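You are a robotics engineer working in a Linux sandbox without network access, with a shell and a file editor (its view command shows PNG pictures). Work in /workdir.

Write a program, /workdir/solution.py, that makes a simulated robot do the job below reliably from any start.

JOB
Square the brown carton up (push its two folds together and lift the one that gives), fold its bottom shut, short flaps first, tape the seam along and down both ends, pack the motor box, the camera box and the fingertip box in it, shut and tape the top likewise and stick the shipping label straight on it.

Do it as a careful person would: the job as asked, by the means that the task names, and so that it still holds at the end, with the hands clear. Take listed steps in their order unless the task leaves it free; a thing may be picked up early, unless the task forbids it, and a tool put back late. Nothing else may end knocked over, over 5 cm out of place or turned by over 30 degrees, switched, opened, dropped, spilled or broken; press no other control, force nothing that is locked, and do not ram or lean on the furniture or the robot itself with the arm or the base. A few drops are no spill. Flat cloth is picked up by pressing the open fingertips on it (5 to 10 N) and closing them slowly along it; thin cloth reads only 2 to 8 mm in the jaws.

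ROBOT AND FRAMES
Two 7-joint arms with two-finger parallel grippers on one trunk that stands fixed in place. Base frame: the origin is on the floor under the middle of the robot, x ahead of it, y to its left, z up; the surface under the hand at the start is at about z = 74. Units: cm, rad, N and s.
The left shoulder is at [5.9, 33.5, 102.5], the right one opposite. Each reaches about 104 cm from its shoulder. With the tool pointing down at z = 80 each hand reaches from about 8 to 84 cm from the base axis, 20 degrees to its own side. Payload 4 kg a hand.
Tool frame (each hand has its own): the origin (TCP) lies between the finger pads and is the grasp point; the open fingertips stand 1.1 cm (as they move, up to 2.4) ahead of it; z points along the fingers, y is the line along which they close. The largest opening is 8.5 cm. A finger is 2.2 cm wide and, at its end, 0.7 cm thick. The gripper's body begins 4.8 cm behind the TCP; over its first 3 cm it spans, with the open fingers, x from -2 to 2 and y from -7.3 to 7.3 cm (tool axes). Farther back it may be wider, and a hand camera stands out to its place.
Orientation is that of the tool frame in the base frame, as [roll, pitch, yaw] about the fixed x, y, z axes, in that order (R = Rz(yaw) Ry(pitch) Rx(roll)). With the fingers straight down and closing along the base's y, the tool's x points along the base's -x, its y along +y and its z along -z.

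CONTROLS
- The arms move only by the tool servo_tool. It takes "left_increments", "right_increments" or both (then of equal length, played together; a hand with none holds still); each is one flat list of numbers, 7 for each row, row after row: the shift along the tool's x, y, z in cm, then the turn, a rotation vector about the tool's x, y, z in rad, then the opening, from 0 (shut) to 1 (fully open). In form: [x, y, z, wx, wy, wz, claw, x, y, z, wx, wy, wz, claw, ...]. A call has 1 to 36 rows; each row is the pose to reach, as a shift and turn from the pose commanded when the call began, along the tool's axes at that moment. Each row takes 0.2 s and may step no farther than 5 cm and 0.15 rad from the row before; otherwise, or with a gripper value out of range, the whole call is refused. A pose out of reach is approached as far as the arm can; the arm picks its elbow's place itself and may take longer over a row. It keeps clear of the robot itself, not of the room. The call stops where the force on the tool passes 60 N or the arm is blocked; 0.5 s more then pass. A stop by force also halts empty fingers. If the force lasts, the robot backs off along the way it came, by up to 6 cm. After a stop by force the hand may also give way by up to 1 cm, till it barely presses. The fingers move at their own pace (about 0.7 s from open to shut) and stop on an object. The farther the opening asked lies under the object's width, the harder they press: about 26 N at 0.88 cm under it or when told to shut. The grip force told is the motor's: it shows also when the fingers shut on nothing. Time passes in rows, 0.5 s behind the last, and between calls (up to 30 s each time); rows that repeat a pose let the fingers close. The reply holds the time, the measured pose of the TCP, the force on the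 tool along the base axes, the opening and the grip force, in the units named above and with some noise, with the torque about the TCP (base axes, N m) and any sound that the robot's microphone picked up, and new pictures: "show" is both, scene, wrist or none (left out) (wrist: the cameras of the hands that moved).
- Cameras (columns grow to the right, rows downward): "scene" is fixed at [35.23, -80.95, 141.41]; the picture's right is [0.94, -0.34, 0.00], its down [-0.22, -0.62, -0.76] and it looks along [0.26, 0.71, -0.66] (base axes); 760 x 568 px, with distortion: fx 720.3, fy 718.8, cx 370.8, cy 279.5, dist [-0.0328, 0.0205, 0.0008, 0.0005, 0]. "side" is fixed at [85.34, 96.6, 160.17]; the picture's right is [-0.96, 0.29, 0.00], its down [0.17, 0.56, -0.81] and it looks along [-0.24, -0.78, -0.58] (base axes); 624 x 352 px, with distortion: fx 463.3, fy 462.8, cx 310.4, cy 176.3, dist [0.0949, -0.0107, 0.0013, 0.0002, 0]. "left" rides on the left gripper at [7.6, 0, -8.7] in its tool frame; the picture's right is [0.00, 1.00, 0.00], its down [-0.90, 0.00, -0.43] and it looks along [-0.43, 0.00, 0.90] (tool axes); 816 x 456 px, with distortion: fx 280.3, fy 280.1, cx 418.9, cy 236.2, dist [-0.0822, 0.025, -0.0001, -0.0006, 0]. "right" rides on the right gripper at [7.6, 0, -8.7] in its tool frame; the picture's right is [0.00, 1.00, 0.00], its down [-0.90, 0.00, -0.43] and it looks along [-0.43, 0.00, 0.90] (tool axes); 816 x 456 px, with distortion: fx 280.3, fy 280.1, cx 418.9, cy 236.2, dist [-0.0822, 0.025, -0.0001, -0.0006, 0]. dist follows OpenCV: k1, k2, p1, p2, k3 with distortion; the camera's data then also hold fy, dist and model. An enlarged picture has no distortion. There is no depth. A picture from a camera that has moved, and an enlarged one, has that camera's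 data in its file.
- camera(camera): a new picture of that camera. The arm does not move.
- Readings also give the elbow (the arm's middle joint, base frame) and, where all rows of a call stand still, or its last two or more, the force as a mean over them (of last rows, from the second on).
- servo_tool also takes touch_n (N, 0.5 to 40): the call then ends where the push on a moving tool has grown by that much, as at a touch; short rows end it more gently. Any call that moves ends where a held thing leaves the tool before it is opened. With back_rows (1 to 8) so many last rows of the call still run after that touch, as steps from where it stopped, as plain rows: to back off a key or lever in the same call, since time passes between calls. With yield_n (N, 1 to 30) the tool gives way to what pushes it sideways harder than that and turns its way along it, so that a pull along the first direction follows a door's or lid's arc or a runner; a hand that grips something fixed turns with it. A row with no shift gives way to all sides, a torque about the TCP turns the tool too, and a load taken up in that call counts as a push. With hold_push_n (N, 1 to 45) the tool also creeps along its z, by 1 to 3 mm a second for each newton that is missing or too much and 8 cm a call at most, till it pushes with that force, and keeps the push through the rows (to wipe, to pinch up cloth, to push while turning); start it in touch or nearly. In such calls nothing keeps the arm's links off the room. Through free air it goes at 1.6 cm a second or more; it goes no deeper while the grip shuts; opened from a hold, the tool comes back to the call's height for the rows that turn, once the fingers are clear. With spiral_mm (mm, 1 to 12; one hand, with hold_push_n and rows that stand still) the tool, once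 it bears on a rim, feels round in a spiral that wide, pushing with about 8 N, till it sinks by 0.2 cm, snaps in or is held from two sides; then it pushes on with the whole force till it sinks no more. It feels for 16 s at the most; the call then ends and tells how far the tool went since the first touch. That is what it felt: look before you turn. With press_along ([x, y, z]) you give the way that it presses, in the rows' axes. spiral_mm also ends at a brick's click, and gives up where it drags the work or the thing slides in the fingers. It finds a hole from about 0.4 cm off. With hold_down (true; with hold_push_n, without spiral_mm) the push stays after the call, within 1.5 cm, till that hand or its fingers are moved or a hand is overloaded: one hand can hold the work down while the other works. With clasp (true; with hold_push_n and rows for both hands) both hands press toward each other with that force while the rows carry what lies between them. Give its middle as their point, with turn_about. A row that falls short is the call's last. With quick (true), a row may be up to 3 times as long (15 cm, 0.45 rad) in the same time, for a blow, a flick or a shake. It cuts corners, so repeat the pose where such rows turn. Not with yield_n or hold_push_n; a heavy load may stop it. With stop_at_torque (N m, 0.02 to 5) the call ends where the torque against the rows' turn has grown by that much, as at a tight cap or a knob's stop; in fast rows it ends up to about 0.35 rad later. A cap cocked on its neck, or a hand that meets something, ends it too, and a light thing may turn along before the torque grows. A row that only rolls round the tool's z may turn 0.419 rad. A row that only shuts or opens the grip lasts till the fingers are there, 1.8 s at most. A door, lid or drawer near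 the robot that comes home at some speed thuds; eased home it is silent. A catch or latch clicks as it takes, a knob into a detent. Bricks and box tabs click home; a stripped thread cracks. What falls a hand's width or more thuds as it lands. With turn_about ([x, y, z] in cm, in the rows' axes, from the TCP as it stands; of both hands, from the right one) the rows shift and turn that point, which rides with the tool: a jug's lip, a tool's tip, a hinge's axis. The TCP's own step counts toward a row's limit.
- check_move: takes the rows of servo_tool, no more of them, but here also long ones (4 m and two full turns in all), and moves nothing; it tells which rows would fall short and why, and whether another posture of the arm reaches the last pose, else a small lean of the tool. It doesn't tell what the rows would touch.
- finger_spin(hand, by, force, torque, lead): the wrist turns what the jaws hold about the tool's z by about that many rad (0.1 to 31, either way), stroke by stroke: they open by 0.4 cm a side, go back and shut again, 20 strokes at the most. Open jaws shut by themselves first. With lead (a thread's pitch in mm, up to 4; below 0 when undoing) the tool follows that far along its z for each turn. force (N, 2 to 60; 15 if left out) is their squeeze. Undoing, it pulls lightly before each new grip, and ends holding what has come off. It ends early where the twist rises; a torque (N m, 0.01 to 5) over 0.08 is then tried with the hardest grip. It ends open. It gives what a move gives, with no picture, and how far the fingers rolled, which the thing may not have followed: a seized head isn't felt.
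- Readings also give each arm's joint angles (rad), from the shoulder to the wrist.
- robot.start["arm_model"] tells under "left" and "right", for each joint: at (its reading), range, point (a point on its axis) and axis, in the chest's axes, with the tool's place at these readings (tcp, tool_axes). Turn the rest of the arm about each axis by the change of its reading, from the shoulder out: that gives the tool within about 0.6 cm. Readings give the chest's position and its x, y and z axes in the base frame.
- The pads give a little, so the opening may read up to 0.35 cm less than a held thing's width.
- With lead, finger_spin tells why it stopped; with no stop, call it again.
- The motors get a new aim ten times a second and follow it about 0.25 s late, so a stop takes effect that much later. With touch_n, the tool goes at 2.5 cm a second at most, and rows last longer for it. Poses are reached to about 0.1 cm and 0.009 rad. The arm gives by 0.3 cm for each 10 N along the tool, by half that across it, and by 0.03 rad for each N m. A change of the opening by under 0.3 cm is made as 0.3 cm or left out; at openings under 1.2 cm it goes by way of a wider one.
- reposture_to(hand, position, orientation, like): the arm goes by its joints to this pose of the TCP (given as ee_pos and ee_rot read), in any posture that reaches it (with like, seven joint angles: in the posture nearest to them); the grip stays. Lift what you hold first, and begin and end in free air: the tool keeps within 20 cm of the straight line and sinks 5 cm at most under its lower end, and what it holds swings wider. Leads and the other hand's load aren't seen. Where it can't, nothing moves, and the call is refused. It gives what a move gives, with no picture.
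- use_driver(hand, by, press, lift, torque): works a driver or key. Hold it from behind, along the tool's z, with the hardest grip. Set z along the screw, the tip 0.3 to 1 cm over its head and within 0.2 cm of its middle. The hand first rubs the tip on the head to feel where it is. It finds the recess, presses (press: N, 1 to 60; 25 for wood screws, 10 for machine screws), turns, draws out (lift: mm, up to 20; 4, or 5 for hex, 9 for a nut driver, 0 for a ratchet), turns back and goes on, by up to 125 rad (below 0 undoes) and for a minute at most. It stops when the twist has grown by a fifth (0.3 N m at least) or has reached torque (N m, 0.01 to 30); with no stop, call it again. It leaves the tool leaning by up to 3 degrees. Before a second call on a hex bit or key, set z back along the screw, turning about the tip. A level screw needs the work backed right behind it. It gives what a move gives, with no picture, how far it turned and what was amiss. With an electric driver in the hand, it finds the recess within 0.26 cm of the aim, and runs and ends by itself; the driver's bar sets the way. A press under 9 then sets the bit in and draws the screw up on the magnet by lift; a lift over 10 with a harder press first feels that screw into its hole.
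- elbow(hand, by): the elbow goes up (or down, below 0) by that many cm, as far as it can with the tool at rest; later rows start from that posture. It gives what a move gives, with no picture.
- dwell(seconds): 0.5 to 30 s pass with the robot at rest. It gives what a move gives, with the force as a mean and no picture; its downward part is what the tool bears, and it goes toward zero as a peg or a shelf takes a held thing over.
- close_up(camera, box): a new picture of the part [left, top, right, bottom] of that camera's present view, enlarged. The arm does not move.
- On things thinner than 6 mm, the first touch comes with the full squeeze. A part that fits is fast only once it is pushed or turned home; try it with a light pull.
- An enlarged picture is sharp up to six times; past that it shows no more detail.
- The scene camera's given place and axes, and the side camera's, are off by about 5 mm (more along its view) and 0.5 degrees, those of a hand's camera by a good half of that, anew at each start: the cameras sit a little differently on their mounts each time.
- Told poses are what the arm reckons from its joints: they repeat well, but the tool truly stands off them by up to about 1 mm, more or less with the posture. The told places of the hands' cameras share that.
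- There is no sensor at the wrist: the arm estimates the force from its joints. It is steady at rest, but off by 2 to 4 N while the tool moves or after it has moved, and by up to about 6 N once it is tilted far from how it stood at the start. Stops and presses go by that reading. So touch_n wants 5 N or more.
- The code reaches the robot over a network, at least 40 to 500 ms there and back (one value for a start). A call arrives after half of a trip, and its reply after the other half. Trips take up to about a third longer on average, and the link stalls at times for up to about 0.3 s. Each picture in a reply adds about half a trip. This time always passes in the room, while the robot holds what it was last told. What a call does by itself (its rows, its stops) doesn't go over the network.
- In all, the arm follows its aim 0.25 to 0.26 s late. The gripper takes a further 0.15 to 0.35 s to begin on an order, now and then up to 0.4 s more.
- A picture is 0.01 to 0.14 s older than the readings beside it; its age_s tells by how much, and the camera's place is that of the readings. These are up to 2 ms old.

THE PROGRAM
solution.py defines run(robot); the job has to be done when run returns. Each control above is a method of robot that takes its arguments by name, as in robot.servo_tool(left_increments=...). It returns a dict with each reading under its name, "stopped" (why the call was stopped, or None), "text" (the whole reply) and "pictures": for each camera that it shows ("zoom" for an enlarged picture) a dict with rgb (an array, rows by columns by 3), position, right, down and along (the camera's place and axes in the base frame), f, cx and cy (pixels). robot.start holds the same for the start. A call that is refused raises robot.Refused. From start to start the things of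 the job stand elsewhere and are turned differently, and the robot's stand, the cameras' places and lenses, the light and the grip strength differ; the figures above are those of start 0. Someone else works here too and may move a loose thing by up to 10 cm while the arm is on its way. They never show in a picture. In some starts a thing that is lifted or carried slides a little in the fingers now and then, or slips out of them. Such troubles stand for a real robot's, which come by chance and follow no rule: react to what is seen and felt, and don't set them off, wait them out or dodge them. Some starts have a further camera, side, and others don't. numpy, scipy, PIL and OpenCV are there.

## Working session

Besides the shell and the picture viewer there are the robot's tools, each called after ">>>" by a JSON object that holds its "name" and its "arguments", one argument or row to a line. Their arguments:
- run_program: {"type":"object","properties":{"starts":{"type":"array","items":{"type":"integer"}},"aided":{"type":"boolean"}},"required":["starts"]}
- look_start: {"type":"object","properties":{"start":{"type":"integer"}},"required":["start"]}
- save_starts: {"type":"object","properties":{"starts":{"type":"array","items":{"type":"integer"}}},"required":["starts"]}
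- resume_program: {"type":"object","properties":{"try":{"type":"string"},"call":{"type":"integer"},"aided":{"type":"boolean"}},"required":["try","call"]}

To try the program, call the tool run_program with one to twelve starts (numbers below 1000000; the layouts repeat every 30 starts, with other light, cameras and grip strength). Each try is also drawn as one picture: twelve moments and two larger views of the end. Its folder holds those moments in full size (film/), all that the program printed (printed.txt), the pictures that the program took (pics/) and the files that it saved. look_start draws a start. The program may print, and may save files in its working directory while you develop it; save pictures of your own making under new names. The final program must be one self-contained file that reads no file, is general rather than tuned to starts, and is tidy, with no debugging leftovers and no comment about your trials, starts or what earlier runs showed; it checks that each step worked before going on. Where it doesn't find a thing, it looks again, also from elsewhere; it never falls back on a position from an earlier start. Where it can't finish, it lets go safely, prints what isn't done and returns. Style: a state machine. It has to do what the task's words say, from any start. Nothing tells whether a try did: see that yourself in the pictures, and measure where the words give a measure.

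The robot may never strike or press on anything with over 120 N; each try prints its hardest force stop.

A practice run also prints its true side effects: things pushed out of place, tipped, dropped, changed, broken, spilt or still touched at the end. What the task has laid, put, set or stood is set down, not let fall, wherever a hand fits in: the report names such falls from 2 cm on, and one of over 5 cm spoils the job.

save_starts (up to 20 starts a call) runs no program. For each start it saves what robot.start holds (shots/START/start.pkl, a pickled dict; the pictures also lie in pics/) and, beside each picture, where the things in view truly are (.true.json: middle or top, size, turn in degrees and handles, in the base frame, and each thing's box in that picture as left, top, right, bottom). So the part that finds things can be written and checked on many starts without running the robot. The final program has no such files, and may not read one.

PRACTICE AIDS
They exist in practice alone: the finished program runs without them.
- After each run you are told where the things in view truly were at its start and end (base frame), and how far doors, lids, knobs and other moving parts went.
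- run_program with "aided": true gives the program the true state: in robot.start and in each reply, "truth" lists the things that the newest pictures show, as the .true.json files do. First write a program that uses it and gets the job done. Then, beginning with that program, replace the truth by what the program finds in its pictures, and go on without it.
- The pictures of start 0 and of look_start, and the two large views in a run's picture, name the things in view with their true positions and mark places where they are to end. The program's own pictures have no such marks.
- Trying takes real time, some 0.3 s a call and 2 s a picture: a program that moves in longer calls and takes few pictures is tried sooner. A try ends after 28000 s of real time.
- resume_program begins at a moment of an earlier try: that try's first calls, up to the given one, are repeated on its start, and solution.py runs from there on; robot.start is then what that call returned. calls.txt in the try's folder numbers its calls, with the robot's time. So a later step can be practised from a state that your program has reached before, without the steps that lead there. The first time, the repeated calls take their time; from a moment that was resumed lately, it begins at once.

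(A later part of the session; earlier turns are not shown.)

```bash
cd /workdir; cat parts/c_vision.py parts/d_things.py
```

```text
# ------------------------------------------------------------------------------------------------ vision

TABLE_COLOUR = np.array([103.5, 123.0, 150.0])


def ramp(value, low, high):
    return np.clip((value - low) / (high - low), 0, 1)


class View:
    """An undistorted picture of a hand camera, with per-pixel evidence for the colours of the job's things."""

    def __init__(self, picture, robot_balls):
        self.K = np.array([[picture["f"], 0, picture["cx"]], [0, picture.get("fy", picture["f"]), picture["cy"]], [0, 0, 1]])
        self.rgb = cv2.undistort(np.ascontiguousarray(picture["rgb"]), self.K, np.array(picture.get("dist", np.zeros(5)), float))
        self.told = np.array(picture["position"], float), np.stack([picture[k] for k in ("right", "down", "along")], 1)
        self.robot_balls = robot_balls
        self.calibrate(np.zeros(6), np.ones(3))

    def place(self, mount):
        """Takes the camera's offset on its mount: a shift and a turn, in its own axes."""
        position, axes = self.told
        self.position, self.axes = position + axes @ mount[:3], axes @ Rotation.from_rotvec(mount[3:]).as_matrix()

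    def calibrate(self, mount, gain):
        self.place(mount)
        self.gain, self.maps = gain, {}

    def project(self, points):
        local = (points - self.position) @ self.axes
        return local[:, :2] / np.maximum(local[:, 2:], 1.5) * self.K[[0, 1], [0, 1]] + self.K[:2, 2]

    def rays(self, pixels):
        flat = (np.asarray(pixels, float) - self.K[:2, 2]) / self.K[[0, 1], [0, 1]]
        rays = np.c_[flat, np.ones(len(flat))] @ self.axes.T
        return rays / np.linalg.norm(rays, axis=1, keepdims=True)

    def on_level(self, pixels, level):
        rays = self.rays(pixels)
        return self.position + rays * (level - self.position[2]) / np.minimum(rays[:, 2:], -1e-3)

    def free(self):
        """1 where no part of the robot is in the way."""
        if "free" not in self.maps:
            free = np.ones(self.rgb.shape[:2], np.uint8)
            for ball in self.robot_balls:
                ray = ball[:3] - self.position
                if ray @ self.axes[:, 2] > ball[3] + 1:
                    rim = aimed(ray, np.array([0.6, 0.48, 0.64]))[:, :2] @ np.array([cos(np.arange(0, 360, 30)), sin(np.arange(0, 360, 30))])
                    outline = self.project(ball[:3] + rim.T * (ball[3] * 1.15 + 0.25))
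                    cv2.fillConvexPoly(free, np.clip(outline, -3000, 3000).astype(np.int32), 0)
            self.maps["free"] = free
        return self.maps["free"]

    def colour(self, names):
        """How well each pixel fits one of some named colours, from 0 to 1; grey never counts more than half."""
        if "white" not in self.maps:
            r, g, b = cv2.split(cv2.GaussianBlur(self.rgb.astype(np.float32), (0, 0), 0.7) * self.gain.astype(np.float32) + 5)
            rg, gb = np.log(r / g), np.log(g / b)
            warm = ramp(rg + gb, 0.18, 0.34) * ramp(rg, 0.06, 0.13)
            red = ramp(r - g, 22, 42) * ramp(rg - 2 * gb, -0.08, 0.05)
            orange = np.maximum(ramp(r - b, 85, 105) * ramp(rg, 0.18, 0.25), ramp(rg, 0.33, 0.4)) * ramp(gb, 0.12, 0.22) * (1 - red)
            blue = np.maximum(ramp(b - g, 34, 44), ramp(gb, -0.27, -0.34) * ramp(b - g, 18, 26))
            self.maps.update(
                red=red, orange=orange, brown=warm * (1 - red) * (1 - orange) * ramp(gb, 0.9, 0.7), blue=blue,
                white=ramp(np.minimum(np.minimum(r, g), b), 125, 160) * ramp(np.abs(rg + gb), 0.24, 0.14),
                table=ramp(rg + gb, -0.16, -0.26) * (1 - blue), grey=0.5 * ramp(np.abs(rg + gb), 0.2, 0.12), warmth=rg + gb, light=np.log(g))
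        if names not in self.maps:
            self.maps[names] = np.minimum(sum(self.maps[name] for name in names.split()), 1)
        return self.maps[names]

    def sample(self, image, points, hiding=()):
        """The values of a map at points in space; NaN where they are out of sight."""
        pixels = self.project(points).astype(np.float32)
        pixels[(points - self.position) @ self.axes[:, 2] < 2] = -9
        padded = np.pad(pixels, ((0, -len(pixels) % 256), (0, 0))).reshape(-1, 256, 2)
        masked = np.where(self.unhidden(hiding), image, np.nan).astype(np.float32)
        return cv2.remap(masked, padded, None, cv2.INTER_LINEAR, borderValue=np.nan).ravel()[:len(points)]

    def painted(self, parts, window):
        """An image of a window (left, top, right, bottom) with each part's number, from 1 on, where it shows."""
        image = np.zeros((window[3] - window[1], window[2] - window[0]), np.uint8)
        for number, outlines in enumerate(parts, 1):
            for outline in outlines:
                cv2.fillConvexPoly(image, cv2.convexHull((np.clip(outline - window[:2], -3000, 3000) * 16).astype(np.int32)), number, shift=4)
        return image

    def outlines(self, solids):
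        """The pixels of the corners of those convex solids (n, corners, 3) that lie ahead."""
        ahead = ((solids - self.position) @ self.axes[:, 2]).max(1) > 2
        return self.project(solids.reshape(-1, 3)).reshape(len(solids), -1, 2)[ahead]

    def unhidden(self, blocks):
        """1 where neither the robot nor one of the blocks is in the picture."""
        if not blocks:
            return self.free()
        solids = np.array([corners(solid) for solid in blocks])
        return self.free() * (self.painted([self.outlines(solids)], np.array([0, 0, *self.rgb.shape[1::-1]])) == 0)


def colour_gain(views):
    """The gains that give the bench, the bluest large surface, its usual colour in a camera's pictures."""
    pixels = np.vstack([cv2.blur(view.rgb, (5, 5))[::4, ::4].reshape(-1, 3) for view in views]) + 1.0
    pixels = pixels[pixels.max(1) > 45]
    blueness = np.log(pixels[:, 2] / pixels[:, 0])
    return TABLE_COLOUR / np.median(pixels[np.abs(blueness - np.percentile(blueness, 90)) < 0.08], 0)


def find_mounts(views):
    """Each hand camera's offset on its mount, from features seen in several pictures; views is {hand: views}."""
    detector, matcher = cv2.SIFT_create(contrastThreshold=0.015, enable_precise_upscale=True), cv2.BFMatcher()
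    seen = [(HANDS.index(hand), view, *detector.detectAndCompute(cv2.cvtColor(view.rgb, cv2.COLOR_RGB2GRAY), view.free()))
            for hand in HANDS for view in views[hand]]
    pairs = []
    for first, second in combinations([item for item in seen if len(item[2]) > 1], 2):
        matches = [best for best, rival in matcher.knnMatch(first[3], second[3], 2) if best.distance < 0.8 * rival.distance]
        if matches and np.linalg.norm(first[1].position - second[1].position) > 5:
            pairs.append([(first[0], first[1], np.array([first[2][match.queryIdx].pt for match in matches])),
                          (second[0], second[1], np.array([second[2][match.trainIdx].pt for match in matches]))])

    def crossings(mounts, pair):
        for camera, view, _ in pair:
            view.place(mounts[6 * camera:6 * camera + 6])
        (a, along_a), (b, along_b) = ((view.position, view.rays(pixels)) for _, view, pixels in pair)
        normal = np.cross(along_a, along_b)
        size = np.maximum(np.linalg.norm(normal, axis=1), 1e-6)
        depth = np.einsum("ij,ij->i", np.cross(b - a, along_b), normal) / size ** 2
        return normal @ (b - a) / size, a + along_a * depth[:, None]

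    def misses(mounts):
        prior = mounts / np.tile([0.3] * 3 + [0.005] * 3, 2)
        return np.concatenate([crossings(mounts, pair)[0] / 0.15 for pair in pairs] + [prior] * 2)

    mounts = np.zeros(12)
    for tolerance in (1.5, 0.45):
        for pair in pairs:
            miss, point = crossings(mounts, pair)
            good = (np.abs(miss) < tolerance) & (point[:, 2] > TABLE - 2) & (point[:, 2] < TABLE + 28) & (np.abs(point[:, 0] - 50) < 45)
            pair[:] = [(camera, view, pixels[good]) for camera, view, pixels in pair]
        mounts = least_squares(misses, mounts, loss="soft_l1", x_scale=np.tile([1] * 3 + [0.02] * 3, 2)).x
    return {hand: mounts[6 * camera:6 * camera + 6] for camera, hand in enumerate(HANDS)}


# A shape is a list of parts, painted in their order: (colours, convex solids as an array of corners).
Place = namedtuple("Place", "x y yaw")
GRID = 0.5
GRID_X, GRID_Y = np.arange(10, 95, GRID), np.arange(-95, 55, GRID)


def from_above(views, colours, level, hiding=()):
    """A map of a level over the bench: how well each spot fits the colours, by the views that show it."""
    x, y = np.meshgrid(GRID_X, GRID_Y)
    points = np.c_[x.ravel(), y.ravel(), np.full(x.size, level)]
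    samples = np.array([view.sample(view.colour(colours), points, hiding) for view in views])
    return (np.nansum(samples, 0) / (np.isfinite(samples).sum(0) + 0.3)).reshape(x.shape).astype(np.float32)


def search(views, level, patches, yaws, hiding=()):
    """The best score and place of a flat pattern; patches are (colours, weight, outline in the thing's own x, y)."""
    maps = {colours: from_above(views, colours, level, hiding) for colours in {patch[0] for patch in patches}}
    half = int(max(np.linalg.norm(outline, axis=1).max() for _, _, outline in patches) / GRID) + 1
    best = None
    for yaw in yaws:
        score = 0
        for colours, weight, outline in patches:
            kernel = np.zeros((2 * half + 1,) * 2, np.float32)
            cv2.fillConvexPoly(kernel, ((outline @ yawed(yaw)[:2, :2].T / GRID + half) * 16).astype(np.int32), 1, shift=4)
            score = score + weight * cv2.filter2D(maps[colours], -1, kernel / kernel.sum(), borderType=cv2.BORDER_CONSTANT)
        row, column = np.unravel_index(score.argmax(), score.shape)
        if best is None or score[row, column] > best[0]:
            best = score[row, column], Place(GRID_X[column], GRID_Y[row], float(yaw))
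    return best


def rectangle(length, width, x=0.0, y=0.0):
    return np.array([[1, 1], [-1, 1], [-1, -1], [1, -1]]) * [length / 2, width / 2] + [x, y]


def disc(radius, x=0.0, y=0.0):
    angles = np.arange(0, 360, 20)
    return np.c_[x + radius * cos(angles), y + radius * sin(angles)]


def prism(outline, low, high):
    return np.vstack([np.c_[outline, np.full(len(outline), level)] for level in (low, high)])


def placed(shape, origin, R):
    return [(colours, np.asarray(solids) @ R.T + origin) for colours, solids in shape]


class Match:
    """Compares shapes with pictures: a pixel counts for a shape if it has the colour expected, else against it."""

    def __init__(self, views, shape_of, hiding=()):
        self.views, self.shape_of = views, shape_of
        self.masks, self.weights = [view.unhidden(hiding) for view in views], {}

    def tally(self, state):
        """The sum of the pixels' votes, and the number of pixels that voted."""
        shape, votes, voters = self.shape_of(state), 0.0, 0.0
        for k, view in enumerate(self.views):
            parts = [view.outlines(solids) for _, solids in shape]
            pixels = np.vstack([part.reshape(-1, 2) for part in parts] + [np.zeros((0, 2))])
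            if not len(pixels):
                continue
            size = view.rgb.shape[1::-1]
            window = np.r_[np.clip(pixels.min(0) - 1, 0, size), np.clip(pixels.max(0) + 2, 0, size)].astype(int)
            if window[2] > window[0] and window[3] > window[1]:
                image, crop = view.painted(parts, window), np.s_[window[1]:window[3], window[0]:window[2]]
                for number, (colours, _) in enumerate(shape, 1):
                    if (k, colours) not in self.weights:
                        self.weights[k, colours] = ((2 * view.colour(colours) - 1) * self.masks[k]).astype(np.float32)
                    inside = (image == number).view(np.uint8)
                    votes += cv2.mean(self.weights[k, colours][crop], inside)[0] * cv2.countNonZero(inside)
                    voters += cv2.countNonZero(inside & self.masks[k][crop])
        return votes, voters

    def agreement(self, state):
        """The share of the shape's visible pixels that have the colours expected; 0 if hardly any are visible."""
        votes, voters = self.tally(state)
        return 0.5 + 0.5 * votes / voters if voters > 150 else 0.0

    def fit(self, state, steps, halvings=5, hold=0.0):
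        """Climbs from a state to the best one near by; steps is {field: first step}. Leaving costs `hold` votes a step."""
        fields, first = list(steps), np.array(list(steps.values()), float)
        origin = np.array([getattr(state, field) for field in fields], float)

        def moved(by):
            return state._replace(**dict(zip(fields, origin + by * first)))

        def worth(by):
            return self.tally(moved(by))[0] - hold * np.abs(by).sum()

        at = np.zeros(len(fields))
        best = worth(at)
        for size in 0.5 ** np.arange(halvings + 1):
            for _ in range(8):
                before = at
                for step in np.eye(len(fields)) * size:
                    for sign in (1, -1):
                        value = worth(at + sign * step)
                        if value > best:
                            at, best = at + sign * step, value
                            break
                if at is before:
                    break
                value = worth(2 * at - before)
                if value > best:
                    at, best = 2 * at - before, value
        return moved(at)


# ------------------------------------------------------------------------------------------------ things

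class Carton(namedtuple("Carton", "x y yaw roll skew left right near far sealed")):
    """The carton on the bench. It rolls about u: 0 lying with its bottom to the robot, 90 bottom up, 270 top up.

    skew is the angle between its walls. left and right (the short flaps), near and far are the angles, from straight
    to shut at 90, of the flaps at the end being worked on: the bottom, or the top once the bottom is sealed.
    """

    @property
    def u(self):
        return yawed(self.yaw)[:, 1]

    @property
    def v(self):
        return yawed(self.yaw)[:, 0]

    @property
    def centre(self):
        return np.array([self.x, self.y, self.boards()[0][:4, 2].mean()])

    def at(self, u=0.0, v=0.0, up=0.0):
        return self.centre + self.u * u + self.v * v + Z * up

    def folded(self, short, long):
        return self._replace(left=short, right=short, near=long, far=long)

    def moved_to(self, place):
        return self._replace(x=place[0], y=place[1], yaw=place[2])

    def boards(self):
        """Centres, axes and half sizes of the four walls and eight flaps."""
        rise = sin(self.skew)
        half_u, half_v, slant = HALF_U - 0.2 * (1 - rise), HALF_V - 0.15 * (1 - rise), Z * rise - Y * cos(self.skew)
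        across = Y * rise + Z * cos(self.skew)
        middles = np.array([-slant * half_v, slant * half_v, Y * half_u, -Y * half_u])
        along, outward = np.array([Y, Y, slant, slant]), np.array([-Z, Z, across, -across])
        worked = np.array([*(self.near, self.far)[::-1 if self.sealed else 1], self.left, self.right])
        centres, axes = [middles], [np.stack([np.tile(X, (4, 1)), along, outward], 2)]
        halves = [[(HALF_WALL, half + BOARD / 2 * rise, BOARD / 2) for half in (half_u, half_u, half_v, half_v)]]
        for end, angles in ((-X, np.full(4, 90) if self.sealed else worked), (X, worked if self.sealed else np.zeros(4))):
            c, s = cos(angles)[:, None], sin(angles)[:, None]
            flap = end * c - outward * s
            centres.append(middles + end * np.array([[HALF_WALL], [HALF_WALL], [SHORT_HINGE], [SHORT_HINGE]]) + flap * FLAP / 2)
            axes.append(np.stack([flap, along, outward * c + end * s], 2))
            halves.append([(FLAP / 2, half, BOARD / 2) for half in (LONG_HALF, LONG_HALF, SHORT_HALF, SHORT_HALF)])
        R = yawed(self.yaw) @ rot(Y, self.roll)
        centres, axes, halves = np.vstack(centres) @ R.T, R @ np.vstack(axes), np.vstack(halves)
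        lowest = (centres[:, 2] - (np.abs(axes[:, 2]) * halves).sum(1)).min()
        return centres + [self.x, self.y, TABLE - lowest], axes, halves

    def blocks(self):
        return [Block(*board) for board in zip(*self.boards())]

    def solids(self):
        centres, axes, halves = self.boards()
        return centres[:, None] + (CORNER_SIGNS * halves[:, None]) @ axes.transpose(0, 2, 1)

    def bounds(self):
        """One block round all of it."""
        points = self.solids().reshape(-1, 3) @ yawed(self.yaw)
        return block(yawed(self.yaw) @ (points.min(0) + points.max(0)) / 2, yawed(self.yaw), np.ptp(points, axis=0))

    def shape(self):
        return [("brown orange", self.solids())]

    def gaps(self, places, blocks):
        """The least gap to the blocks, and the x nearest to the robot, were it to stand at places (n, 3)."""
        centres, axes, halves = self.moved_to((0, 0, 0)).boards()
        mesh = np.array(list(product((-1, 0, 1), np.linspace(-1, 1, 8), (0,))))
        points = (centres[:, None] + (mesh * halves[:, None]) @ axes.transpose(0, 2, 1)).reshape(-1, 3)
        points = np.array([points @ yawed(yaw).T + [x, y, 0] for x, y, yaw in places])
        return gap_to_blocks(np.concatenate([points, np.full(points.shape[:2] + (1,), 0.4)], 2), blocks), points[..., 0].min(1)


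def frame_of(place, level):
    return np.array([place.x, place.y, level]), yawed(place.yaw)


def box_shape(name):
    colours = BOX_COLOUR[name].replace("orange", "orange brown") + " white grey"
    return [(colours, [CORNER_SIGNS * np.array(BOXES[name]) / 2])]


GUN_SHAPE = [("red", [prism(rectangle(12.8, 2.0, -8.8, -1.75), -1.5, 1.5)]),
             ("orange brown", [prism(disc(5.4, *ROLL), -2.4, 2.4)]),
             ("red", [prism(disc(3.65, *ROLL), 2.4, 2.4)])]
LABEL_SHAPE = [("white grey", [prism(rectangle(LABEL_LENGTH, LABEL_WIDTH), 0, 0)])]

# For each thing on the bench: the height of its own origin, its shape, and the blocks (centre, size) that cover it.
Kind = namedtuple("Kind", "level shape blocks")
KINDS = {name: Kind(TABLE + size[2] / 2, box_shape(name), [((0, 0, 0), size)]) for name, size in BOXES.items()}
KINDS["gun"] = Kind(GUN_LEVEL, GUN_SHAPE, [((*ROLL, 0), (10.4, 10.4, 5.8)), ((-8.8, -1.75, 0), (12.8, 2, 3)), ((12, -3, 0), (7, 6.5, 5.4))])
KINDS["label"] = Kind(FEEDER_TOP, LABEL_SHAPE, [((0, 0, 0), (LABEL_LENGTH, LABEL_WIDTH, 0.1))])
KINDS["feeder"] = Kind(FEEDER_TOP, None, [((2.9, 0, -3.75), (11.4, 11.8, 7.5))])
KINDS["tape roll"] = Kind(TABLE + 1.25, None, [((0, 0, 0), (10.6, 7, 2.5)), ((0, 0, 0), (7, 10.6, 2.5))])


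def blocks_of(name, place):
    origin, R = frame_of(place, KINDS[name].level)
    return [block(origin + R @ np.array(centre), R, size) for centre, size in KINDS[name].blocks]


def spot(name, views, hiding=(), raised=0.0):
    """Searches the bench for a box, the gun or the label, raised above its usual level; None if it is not seen."""
    if name == "gun":
        level, yaws = GUN_LEVEL + 2, range(0, 360, 10)
        patches = [("red", 0.5, disc(3.4, *ROLL)), ("orange brown", 0.6, disc(5.4, *ROLL)), ("red", 0.4, rectangle(12, 2, -8.8, -1.75)),
                   ("red white", -0.3, disc(8, *ROLL))]
    elif name == "label":
        level, yaws = FEEDER_TOP, range(-85, 90, 5)
        patches = [("white", 2.6, rectangle(LABEL_LENGTH, LABEL_WIDTH)), ("white", -2.6, rectangle(LABEL_LENGTH + 5, LABEL_WIDTH + 5))]
    else:
        (length, width, height), colour = BOXES[name], BOX_COLOUR[name]
        level, yaws = TABLE + height, range(0, 180, 10)
        patches = [(colour, 2, rectangle(length, width)), (colour + " white", 1, rectangle(length, width)),
                   ("white", 1, rectangle(length, 0.35 * width)), (colour + " white", -2.5, rectangle(length + 3, width + 3)),
                   (colour, -1, rectangle(length, 0.35 * width))]
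    score, place = search(views, level + raised, patches, yaws, hiding)
    return place if score > 0.5 else None


def find(name, views, hiding=(), raised=0.0):
    """Like spot, with the thing's outline then fitted to the pictures."""
    kind, place = KINDS[name], spot(name, views, hiding, raised)
    if place is None:
        return None
    match = Match(views, lambda at: placed(kind.shape, *frame_of(at, kind.level + raised)), hiding)
    place = match.fit(place, {"x": 0.8, "y": 0.8, "yaw": 6}, 4)
    return place if match.agreement(place) > 0.58 else None


def find_tape_roll(views):
    score, place = search(views, TABLE + 2, [("blue", 2.4, disc(5.6)), ("blue", -1.4, disc(3.4)), ("blue white", -1, disc(8))], [0])
    return place if score > 0.3 else None


def find_flat_carton(views, hiding):
    size = 2 * (HALF_WALL + FLAP), 2 * (HALF_U + HALF_V)
    _, place = search(views, TABLE + 1, [("brown", 1, rectangle(*size))], range(-80, 90, 10), hiding)
    match = Match(views, Carton.shape, hiding)
    carton = match.fit(Carton(*place, 0, FLAT, 0, 0, 0, 0, False), {"x": 1, "y": 1, "yaw": 4})
    return carton if match.agreement(carton) > 0.85 else None


def find_bench(views):
    """The bench's front edge, and the blocks that stand for the leaflet and for everything round the bench."""
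    patches = [("white", 1, rectangle(4, 42, 2)), ("table", 0.5, rectangle(3, 50, -1.5)), ("white", -1, rectangle(3, 50, -1.5)),
               ("table", 0.25, rectangle(4, 5, 2, 23.5)), ("table", 0.25, rectangle(4, 5, 2, -23.5))]
    score, leaflet = search(views, TABLE, patches, range(-21, 22, 3))
    covered = from_above(views, "table", TABLE)[np.abs(GRID_Y - leaflet.y) < 55].mean(0)
    rise = (covered[4:] - covered[:-4])[GRID_X[4:] < leaflet.x - 30]
    if score < 0.6 or rise.max(initial=0) < 0.15:
        return None
    return bench_of(GRID_X[4 + np.argmax(rise > rise.max() / 2)], leaflet)


Bench = namedtuple("Bench", "front blocks")
MAST = block((-4.5, 0, 125), np.eye(3), (7, 7, 110))


def bench_of(front, leaflet):
    """The leaflet and the wall are kept clear of, and so is what stands behind the leaflet's foot or beside the bench."""
    foot, R = frame_of(leaflet, TABLE)
    low = [((foot[0] + 36, 0), (60, 300)), ((front + 40, foot[1] + 114), (80, 80)), ((front + 40, foot[1] - 92), (80, 80))]
    return Bench(front, [block(foot + R @ [5.4, 0, 13.1], R @ rot(Y, 20), (1.2, 42, 28.4)),
                         block((foot[0] + 52, 0, 120), np.eye(3), (60, 300, 120)), MAST,
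                         *(block((*centre, TABLE + 6), np.eye(3), (*size, 13)) for centre, size in low)])


def short_flap_angle(views, carton, side):
    """The angle of a short bottom flap that is too far in for the outline to tell: its free edge stands out against the dark inside."""
    angles, hinge = np.arange(50, 122, 2.0), carton.at(side * HALF_U, up=SHORT_HINGE)
    edges = hinge + (Z * cos(angles)[:, None] - carton.u * side * sin(angles)[:, None]) * FLAP
    points, contrast = (edges[:, None] + carton.v * np.arange(-6, 6.1)[:, None]).reshape(-1, 3), 1
    for view in views:
        aside = np.cross(points - view.position, carton.v)
        aside *= 0.4 * np.sign(((hinge - points) * aside).sum(1, keepdims=True)) / np.linalg.norm(aside, axis=1, keepdims=True)
        step = view.sample(view.colour("light"), points + aside) - view.sample(view.colour("light"), points - aside)
        contrast = contrast * (0.1 + np.maximum(np.median(np.nan_to_num(step).reshape(len(angles), -1), 1), 0))
    return angles[np.convolve(contrast, [1, 2, 1], "same").argmax()]


def tape_contrasts(views, carton, end=Z):
    """How much warmer the seam's line is than the board beside it: down the right wall, along an end, down the left wall."""
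    line = [(-11.45, -2.7), (-11.45, -1.3), *((u, 0.05) for u in (-9, -6, -3, 0, 3, 6, 9)), (11.45, -1.3), (11.45, -2.7)]
    across, contrasts = np.arange(-7, 7.1, 0.25), []
    for u, out in line:
        point = carton.at(u) + end * (SHUT_TOP + out)
        normal = end if out > 0 else carton.u * np.sign(u)
        seen = [view.sample(view.colour("warmth"), point + np.cross(carton.u, end) * across[:, None])
                for view in views if unit(view.position - point) @ normal > 0.15]
        found = [np.median(row[np.abs(across) < 1.6]) - np.median(row[np.abs(across) > 4]) for row in seen if np.isfinite(row).all()]
        contrasts.append(max(found, key=abs, default=np.nan))
    return np.array(contrasts)


def as_tape_tells(views, carton):
    """The half-taped carton has the same outline on whichever side it lies, so the tape on its walls has to tell."""
    def contrast(guess):
        legs = tape_contrasts(views, guess, yawed(guess.yaw) @ rot(Y, guess.roll) @ -X)[[0, 1, -2, -1]]
        return np.nan_to_num(legs).mean()

    rolled = [carton._replace(roll=roll) for roll in (90, 0, -90)]
    best = max((guess.moved_to((*(guess.centre + carton.bounds().centre - guess.bounds().centre)[:2], guess.yaw)) for guess in rolled), key=contrast)
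    return best if contrast(best) > contrast(carton) + 0.15 else carton


def tape_shows(views, carton):
    """Whether the tape shows on both ends and all along the seam; None if the pictures do not tell."""
    contrasts = tape_contrasts(views, carton)
    if (contrasts < 0.17).any():
        return False
    return True if np.isfinite(contrasts[[0, -1]]).all() and np.isnan(contrasts).sum() < 4 else None


def label_on(views, carton):
    """The label's place on the shut carton's top; None if it is not there."""
    top, R = carton.at(up=SHUT_TOP), yawed(carton.yaw)
    match = Match(views, lambda at: placed(LABEL_SHAPE, *frame_of(at, top[2])))
    label = match.fit(Place(*carton.at(v=3.6)[:2], carton.yaw + 90), {"x": 1.5, "y": 1.5, "yaw": 10})
    inside = np.abs((frame_of(label, 0)[0] - top) @ R)[:2] < [HALF_V - LABEL_WIDTH / 2 + 0.5, HALF_U - LABEL_LENGTH / 2]
    return label if inside.all() and match.agreement(label) > 0.8 else None
```

```bash
cd /workdir; cat parts/e_paths.py
```

```text
# ------------------------------------------------------------------------------------------------- paths

CAMERA = np.array([7.6, 0, -8.7])
Grip = namedtuple("Grip", "along high lean")
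GUN_GRIP = Grip(-5.8, 0.5, 45.0)
GUN_BALLS = np.array([(ROLL[0] + 2.7 * cos(a), ROLL[1] + 2.7 * sin(a), 0, 2.9) for a in range(0, 360, 60)]
                     + [(*ROLLER[:2], z, 1.4) for z in (-1.4, 1.4)] + [(11, -2.5, 0, 2.6)] + [(x, -1.75, 0, 1.6) for x in (-14, -11)])
# The roller's way, for a shut carton, stretch by stretch: along u, above the top, and the gun's slope.
TAPE_WAY = {"near": [(-18, 5, 80), (-14, -7.5, 86)], "start": [(-11.5, -7.5, 86)], "foot": [(-11.5, -4.5, 84)],
            "up": [(-11.5, -1, 82), (-11.5, 0, 80), (-11.1, 0.5, 78), (-10.2, 0.75, 75)],
            "first third": [(-3, 0.7, 62)], "second third": [(3.5, 0.6, 52)], "last third": [(10, 0.5, 42)],
            "over": [(11.6, 0.8, 42), (12.6, 0.7, 42), (12.7, -0.2, 42), (11.6, -1, 42)], "down": [(11.6, -3.3, 42)],
            "cut": [(11.6, -5.4, 42), (11.6, -5.4, 52)], "away": [(14.5, -5.4, 50), (14, 6, 55)]}
# How the left hand holds the carton meanwhile: ahead of the gun, beside it, and behind it.
TAPE_HOLDS = {"ahead": dict(spots=[(7, 0)], turns=[0], leans=[35, 45, 55], cameras=[-1, 1], opening=1.0, depth=1.3),
              "beside": dict(spots=[(5, 7.2), (0, 7.2), (-4, 7.2)], turns=[15, 30, 50], leans=[50, 63], cameras=[-1], opening=0.0, depth=1.1),
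              "behind": dict(spots=[(-7, 0), (-3, 0), (-5, 2.5), (-1, 3.5)], turns=[0, 20, 40], leans=[30, 18, 45], cameras=[-1, 1], opening=1.0, depth=1.4)}
# Where each box goes: along u, and the choices along v.
SLOTS = {"motor box": (3.3, (4.0,)), "camera box": (3.3, (-4.3,)), "fingertip box": (-3.3, (-2.0, 0.0, 2.0))}
CARTON_FLOOR = 0.8


def above(pose, height):
    return shifted(pose, Z * height)


def edge_at(point, R, towards, opening=0.0, short=0.0):
    """Like tips_at, for that edge of the fingertips which faces a direction."""
    return shifted(tips_at(point, R, opening, short), -R[:, 0] * 1.1 * np.sign(R[:, 0] @ towards))


def sights(target, azimuth, elevation, distance, rolls=(0, 90, 180, 270)):
    """Options for a hand whose camera looks at a point from about that direction."""
    options = []
    for aside, higher, roll in product((-25, 0, 25), (-10, 0, 12), rolls):
        out, up = yawed(azimuth + aside) @ X, elevation + higher
        back = out * cos(up) + Z * sin(up)
        R = aimed(-back, Z * cos(up) - out * sin(up)) @ rot(Z, roll) @ rot(Y, 12)
        options.append((abs(aside) / 40 + abs(higher) / 25, [Pose(target + back * distance - R @ CAMERA, R, 0.5)]))
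    return options


def resting_on(point, R, opening=0.0):
    """The pose that puts the lowest edge of the fingertips at the level of a point, above it."""
    return above(tips_at(point, R, opening), 1.1 * abs(R[2, 0]) + 0.7 * abs(R[2, 1]))


def on_bench(point, height):
    return np.array([point[0], point[1], TABLE + height])


def drag_options(hand, shoulder, start, goal):
    """A fingertip presses on the flat carton and goes along with it."""
    options = []
    for (u, v), lean, roll in product(((13, 0), (13, -7), (8, -7)), (5, 22, 40), (0, 90, 180, 270)):
        points = [on_bench(carton.at(SIDE[hand] * u, v), 0.55) for carton in (start, goal)]
        R = leaning(unit((shoulder - points[0]) * [1, 1, 0]), lean) @ rot(Z, roll)
        first, last = (resting_on(point, yawed(turn) @ R) for point, turn in zip(points, (0, goal.yaw - start.yaw)))
        options.append((lean / 30 + (13 - u - v) / 12, [above(first, 12), above(first, 1.5), first, last, above(last, 12)]))
    return options


def opening_options(hand, carton, shift):
    """The left fingertip stops the left fold while the right one pushes the right fold in and lifts it.

    Both hands go `shift` to the right with the open carton.
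    """
    stages = [(2, 0), (3, 1.4), (6, 1.4), (15, 1.3), (30, 0.7), (45, 0.5), (60, 0.5), (75, 0.5), (92, 0.5), (70, 0.3), (50, 0.3), (32, -0.3), (24, -1.2)]
    u, options = carton.u, []
    slides = [-u * shift * share for share in (0, 0, 0, 0, 0, 0.3, 0.7, 1, 1, 1, 1, 1, 1)]

    def left_fold(skew, press, v, camera, tilt):
        lean = np.interp(skew, [15, 60], [6, 30 if camera > 0 else 45])
        R = rot(u, np.interp(skew, [15, 45], [0, -tilt])) @ leaning(u, lean, camera)
        return edge_at(on_bench(carton.at(20.1 - press, v), 0.2 + 2.2 * (sin(lean) - sin(6)) + 0.7 * abs(R[2, 1])), R, -u)

    def right_fold(skew, press, v):
        hinge, push = on_bench(carton.at(-1.9, v), 0.65), 0.45 * skew
        point = hinge + u * (press * cos(push) - 18.2 * cos(skew)) + Z * (18.2 * sin(skew) - 0.6 * press * sin(push))
        return edge_at(point, leaning(u, np.interp(skew, [2, 90], [6, 35]), -1), u, short=1.0)

    for v, camera, tilt in product((0, -2, 2, -3.6, 3.6), *(((1, -1), (0, 22)) if hand == "left" else ((-1,), (0,)))):
        if hand == "left":
            outside, path = left_fold(0, -1.5, v, camera, 0), [left_fold(*stage, v, camera, tilt) for stage in stages]
        else:
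            outside, path = edge_at(on_bench(carton.at(-21.6, v), 0.3), leaning(u, 6, -1), u), [right_fold(*stage, v) for stage in stages]
        path = [shifted(pose, slide) for pose, slide in zip(path, slides)]
        options.append((abs(v) / 4 + tilt / 40, [above(outside, 14), above(outside, 1.8), outside, *path, above(path[-1], 14)]))
    return options


def behind_right_wall(carton, skew, v, lean, camera):
    """The right fingertip hooked behind the upper edge of the lying carton's right wall, with the walls at that angle."""
    def up_the_wall(angle):
        return Z * sin(angle) - carton.u * cos(angle)

    edge = on_bench(carton.at(HALF_V * cos(carton.skew) - HALF_U, v), 0.25) + up_the_wall(skew) * 18.5 + up_the_wall(skew - 90) * BOARD / 2
    return edge_at(edge - up_the_wall(max(skew, 90 - lean)) * 2.6, leaning(carton.u, -lean, camera), carton.u)


def overbend_options(hand, carton):
    """The left fingertip pins the lowest bottom flap while the right one folds the walls far past square."""
    options = []
    if hand == "right":
        for v, lean, camera in product((0, -2.5), (20, 10), (-1, 1)):
            path = [behind_right_wall(carton, skew, v, lean, camera) for skew in (*np.linspace(carton.skew, 131, 7), 141, 110, 78)]
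            clear = shifted(path[0], -carton.u * 2.6)
            options.append((abs(v) / 4 + (20 - lean) / 10, [above(clear, 10), clear, clear, *path, *[above(path[-1], 10)] * 2]))
        return options
    for u, turn, (lean, camera) in product((-2, -4.5), (0, 10, 22, -10), ((44, 1), (48, 1), (62, -1))):
        out = yawed(-turn) @ -carton.v
        pin = edge_at(on_bench(carton.at(9.1 * cos(carton.skew) + u, -12.5), BOARD - 0.95), leaning(out, lean, camera), -Z)
        ready, away = shifted(pin, out * 2.5 + Z * 2.8), shifted(pin, out * 7 + Z * 14)
        options.append((abs(turn - 10) / 40 - (u + 2) / 8 + (lean - 44) / 16, [away, ready, *[pin] * 11, ready, away]))
    return options


def carry_stages(start, goal):
    return [start._replace(**dict(zip(("x", "y", "yaw", "roll"), values))) for values in np.linspace(start[:4], goal[:4], 7)]


def carry_options(hand, start, goal):
    """Two fingertips on each end wall lift the carton, roll it and set it down."""
    roll, options = goal.roll - start.roll, []
    frames = [(carton.centre, yawed(carton.yaw), carton.roll - start.roll) for carton in carry_stages(start, goal)]
    for lean, (splay, camera) in product((-85, -70, -55, -40, -25), ((35, 1), (45, 1), (56, 1), (50, -1), (60, -1))):
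        def clasp(stage, half, lift):
            centre, R, rolled = frames[stage]
            out, back = R[:, 1] * SIDE[hand], R @ rot(Y, lean + rolled + (max(-roll, 0) if roll else 45)) @ Z
            tool = aimed(-back * cos(splay) - out * sin(splay), out * camera)
            return edge_at(centre + out * half + Z * lift, tool, -out, 0.5)

        options.append((0, [clasp(0, 14.5, 13), clasp(0, 14, 0), clasp(0, 10.7, 0), *(clasp(stage, 10.7, 2) for stage in range(7)),
                            clasp(6, 10.7, 0.7), clasp(6, 10.7, -0.2), clasp(6, 14, 0), clasp(6, 14.5, 13)]))
    return options


def on_flap(hinge, out, angle, radius, R, short):
    """A fingertip on the outside of a flap that stands at that angle from upright."""
    return tips_at(hinge + (Z * cos(angle) - out * sin(angle)) * radius + (out * cos(angle) + Z * sin(angle)) * 1.35, R, short=short)


def short_flap_options(hand, carton, angle):
    """A fingertip folds a short flap that far in, so that its crease takes a set."""
    out, options = carton.u * SIDE[hand], []
    hinge, angles = carton.at(up=5.3) + out * 11, [-20, *np.linspace(0, angle, 9), *np.linspace(angle, 50, 5)[1:]]
    for tilt in (0, 10):
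        path = [on_flap(hinge, out, a, 6.5, rot(carton.u, -tilt) @ leaning(out, np.interp(a, [0, 90, 120, 140, 160], [45, 20, 15, 7, 0])), 0.8) for a in angles]
        options.append((tilt / 10, [above(path[0], 10), *path, above(path[-1], 12)]))
    return options


def long_flap_options(hand, carton, u, angle, cameras=(1,)):
    """A fingertip folds a long flap down and lets it rise again: the left hand the near one, the right hand the far one."""
    out, options = -carton.v * SIDE[hand], []
    hinge = carton.at(u * SIDE[hand], up=5.1) + out * 9.2
    angles = [-20, 0, 15, 30, 50, 70, angle, 70, 35]
    for lean, tilt, camera in product((0, 12, -12), (14, 26), cameras):
        R = rot(carton.v, -tilt * SIDE[hand]) @ leaning(out, lean + (30 if hand == "left" else 0), camera)
        path = [on_flap(hinge, out, a, np.interp(a, [-20, 0, 15, 30, 90], [7.6, 7.8, 7.3, 6.8, 5.5]), R, 1.0) for a in angles]
        options.append((abs(lean) / 20 + tilt / 25, [above(path[0], 9), *path, above(path[-1], 9)]))
    return options


def short_flap_hold(carton):
    """The open right hand presses both short flaps down, on the far half of the opening."""
    down = tips_at(carton.at(v=4, up=SHORT_HINGE + 0.55), aimed(-Z, -carton.v), 1.0)
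    return [above(down, 13), above(down, 4), down]


def hold_options(carton, spots, turns, leans, cameras, opening, depth):
    """The left fingertips press on the shut flaps; the hand leans to the left, and by `turn` to the far side."""
    options = []
    for (u, v), turn, lean, camera in product(spots, turns, leans, cameras):
        down = resting_on(carton.at(u, v, SHUT_TOP - depth), leaning(yawed(-turn) @ carton.u, lean, camera), opening)
        options.append((abs(lean - leans[0]) / 20 + abs(v - spots[0][1]) / 3, [above(down, 6 + 7 * opening), above(down, depth + 1.2), down]))
    return options


def hand_on_gun(grip):
    """The right hand's place and orientation in the gun's own axes."""
    return np.array([grip.along, -1.75, grip.high]), leaning(-X, grip.lean, -1)


def holding_gun(origin, axes, grip, opening=0.0):
    p, R = hand_on_gun(grip)
    return Pose(origin + axes @ p, axes @ R, opening)


def gun_taking(place, grip, opening):
    down = holding_gun(*frame_of(place, GUN_LEVEL), grip, opening)
    return [above(down, 17), above(down, 5), down]


def gun_load(grip):
    p, R = hand_on_gun(grip)
    return np.c_[(GUN_BALLS[:, :3] - p) @ R, GUN_BALLS[:, 3]]


def taping(carton, way, grip):
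    path = []
    for u, up, slope in way:
        x, y = -carton.u * cos(slope) - Z * sin(slope), Z * cos(slope) - carton.u * sin(slope)
        axes = np.stack([x, y, np.cross(x, y)], 1)
        path.append(holding_gun(carton.at(u, up=SHUT_TOP + up) - axes @ ROLLER, axes, grip))
    return path


def holding_box(name, place, lean, offset, margin, raised=0.0):
    """A hand round a box, its camera along the box's x and leaning that way, `margin` wider open than the box."""
    _, width, height = BOXES[name]
    origin, R = frame_of(place, TABLE + raised + height - 0.3)
    return Pose(origin + R[:, 0] * offset, leaning(R[:, 0], lean), (width + margin) / STROKE)


def pull_options(point, shift):
    """A fingertip presses on a point and draws it along."""
    options = []
    for (way, lean), roll in product([(0, 0), *product((90, 135, 180, 225, 270), (25,))], range(0, 360, 45)):
        down = resting_on(point - Z * 0.35, leaning(yawed(way) @ X, lean) @ rot(Z, roll))
        options.append((lean / 25, [above(down, 12), above(down, 1.5), down, shifted(down, shift), shifted(down, shift + Z * 12)]))
    return options


def box_load(name, lean, offset):
    length, width, height = BOXES[name]
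    centres = [(x - offset, 0, 0.3 - height / 2) for x in np.array([-1, 0, 1]) * (length / 2 - 1.5)]
    return np.c_[np.array(centres) @ leaning(X, lean), np.full(3, width / 2 + 0.5)]


def holding_label(edge, way, back, up, pitch, turn, camera, opening):
    """A hand whose flat jaws hold the label's near strip; the tips are `back` before and `up` above a point."""
    fingers = way * cos(pitch) - Z * sin(pitch)
    R = aimed(fingers, np.cross(Z, way) * camera) @ rot(Y, turn * camera)
    return Pose(edge - way * back + Z * up - R[:, 2] * finger_reach(0), R, opening)


def label_taking(place, turn, camera):
    origin, R = frame_of(place, FEEDER_TOP + 0.15)
    return [holding_label(origin - R[:, 0] * (LABEL_LENGTH / 2 - 1.5), R[:, 0], back, up, pitch, turn, camera, opening)
            for back, up, pitch, opening in ((5, 9, 15, 0.3), (4, 1, 15, 0.3), (0, 0, 15, 0.3), (-0.3, 2, 25, 0), (1, 5, 25, 0), (6, 9, 25, 0), (7, 15, 25, 0))]


def label_laying(middle, way, turn, camera):
    return [holding_label(middle + way * LABEL_LENGTH / 2, way, back, up, pitch, turn, camera, opening)
            for back, up, pitch, opening in ((7.5, 14, 25, 0), (7.5, 6.7, 25, 0), (8.6, 4.5, 25, 0), (9.3, 2.8, 25, 0), (9.6, 1.8, 28, 0),
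                                             (14, 2.2, 28, 0.25), (16, 12, 28, 0.25))]


def press_options(points, out):
    """A fingertip presses on some points in turn."""
    options = []
    for turn, lean, camera in product((0, 40, -40), (25, 12), (1, -1)):
        R = leaning(yawed(turn) @ out, lean, camera)
        downs = [resting_on(point - Z * 0.6, R) for point in points]
        path = [pose for down in downs for pose in (above(down, 1.8), down, above(down, 1.8))]
        options.append((abs(turn) / 80, [above(path[0], 9), *path, above(path[-1], 9)]))
    return options
```

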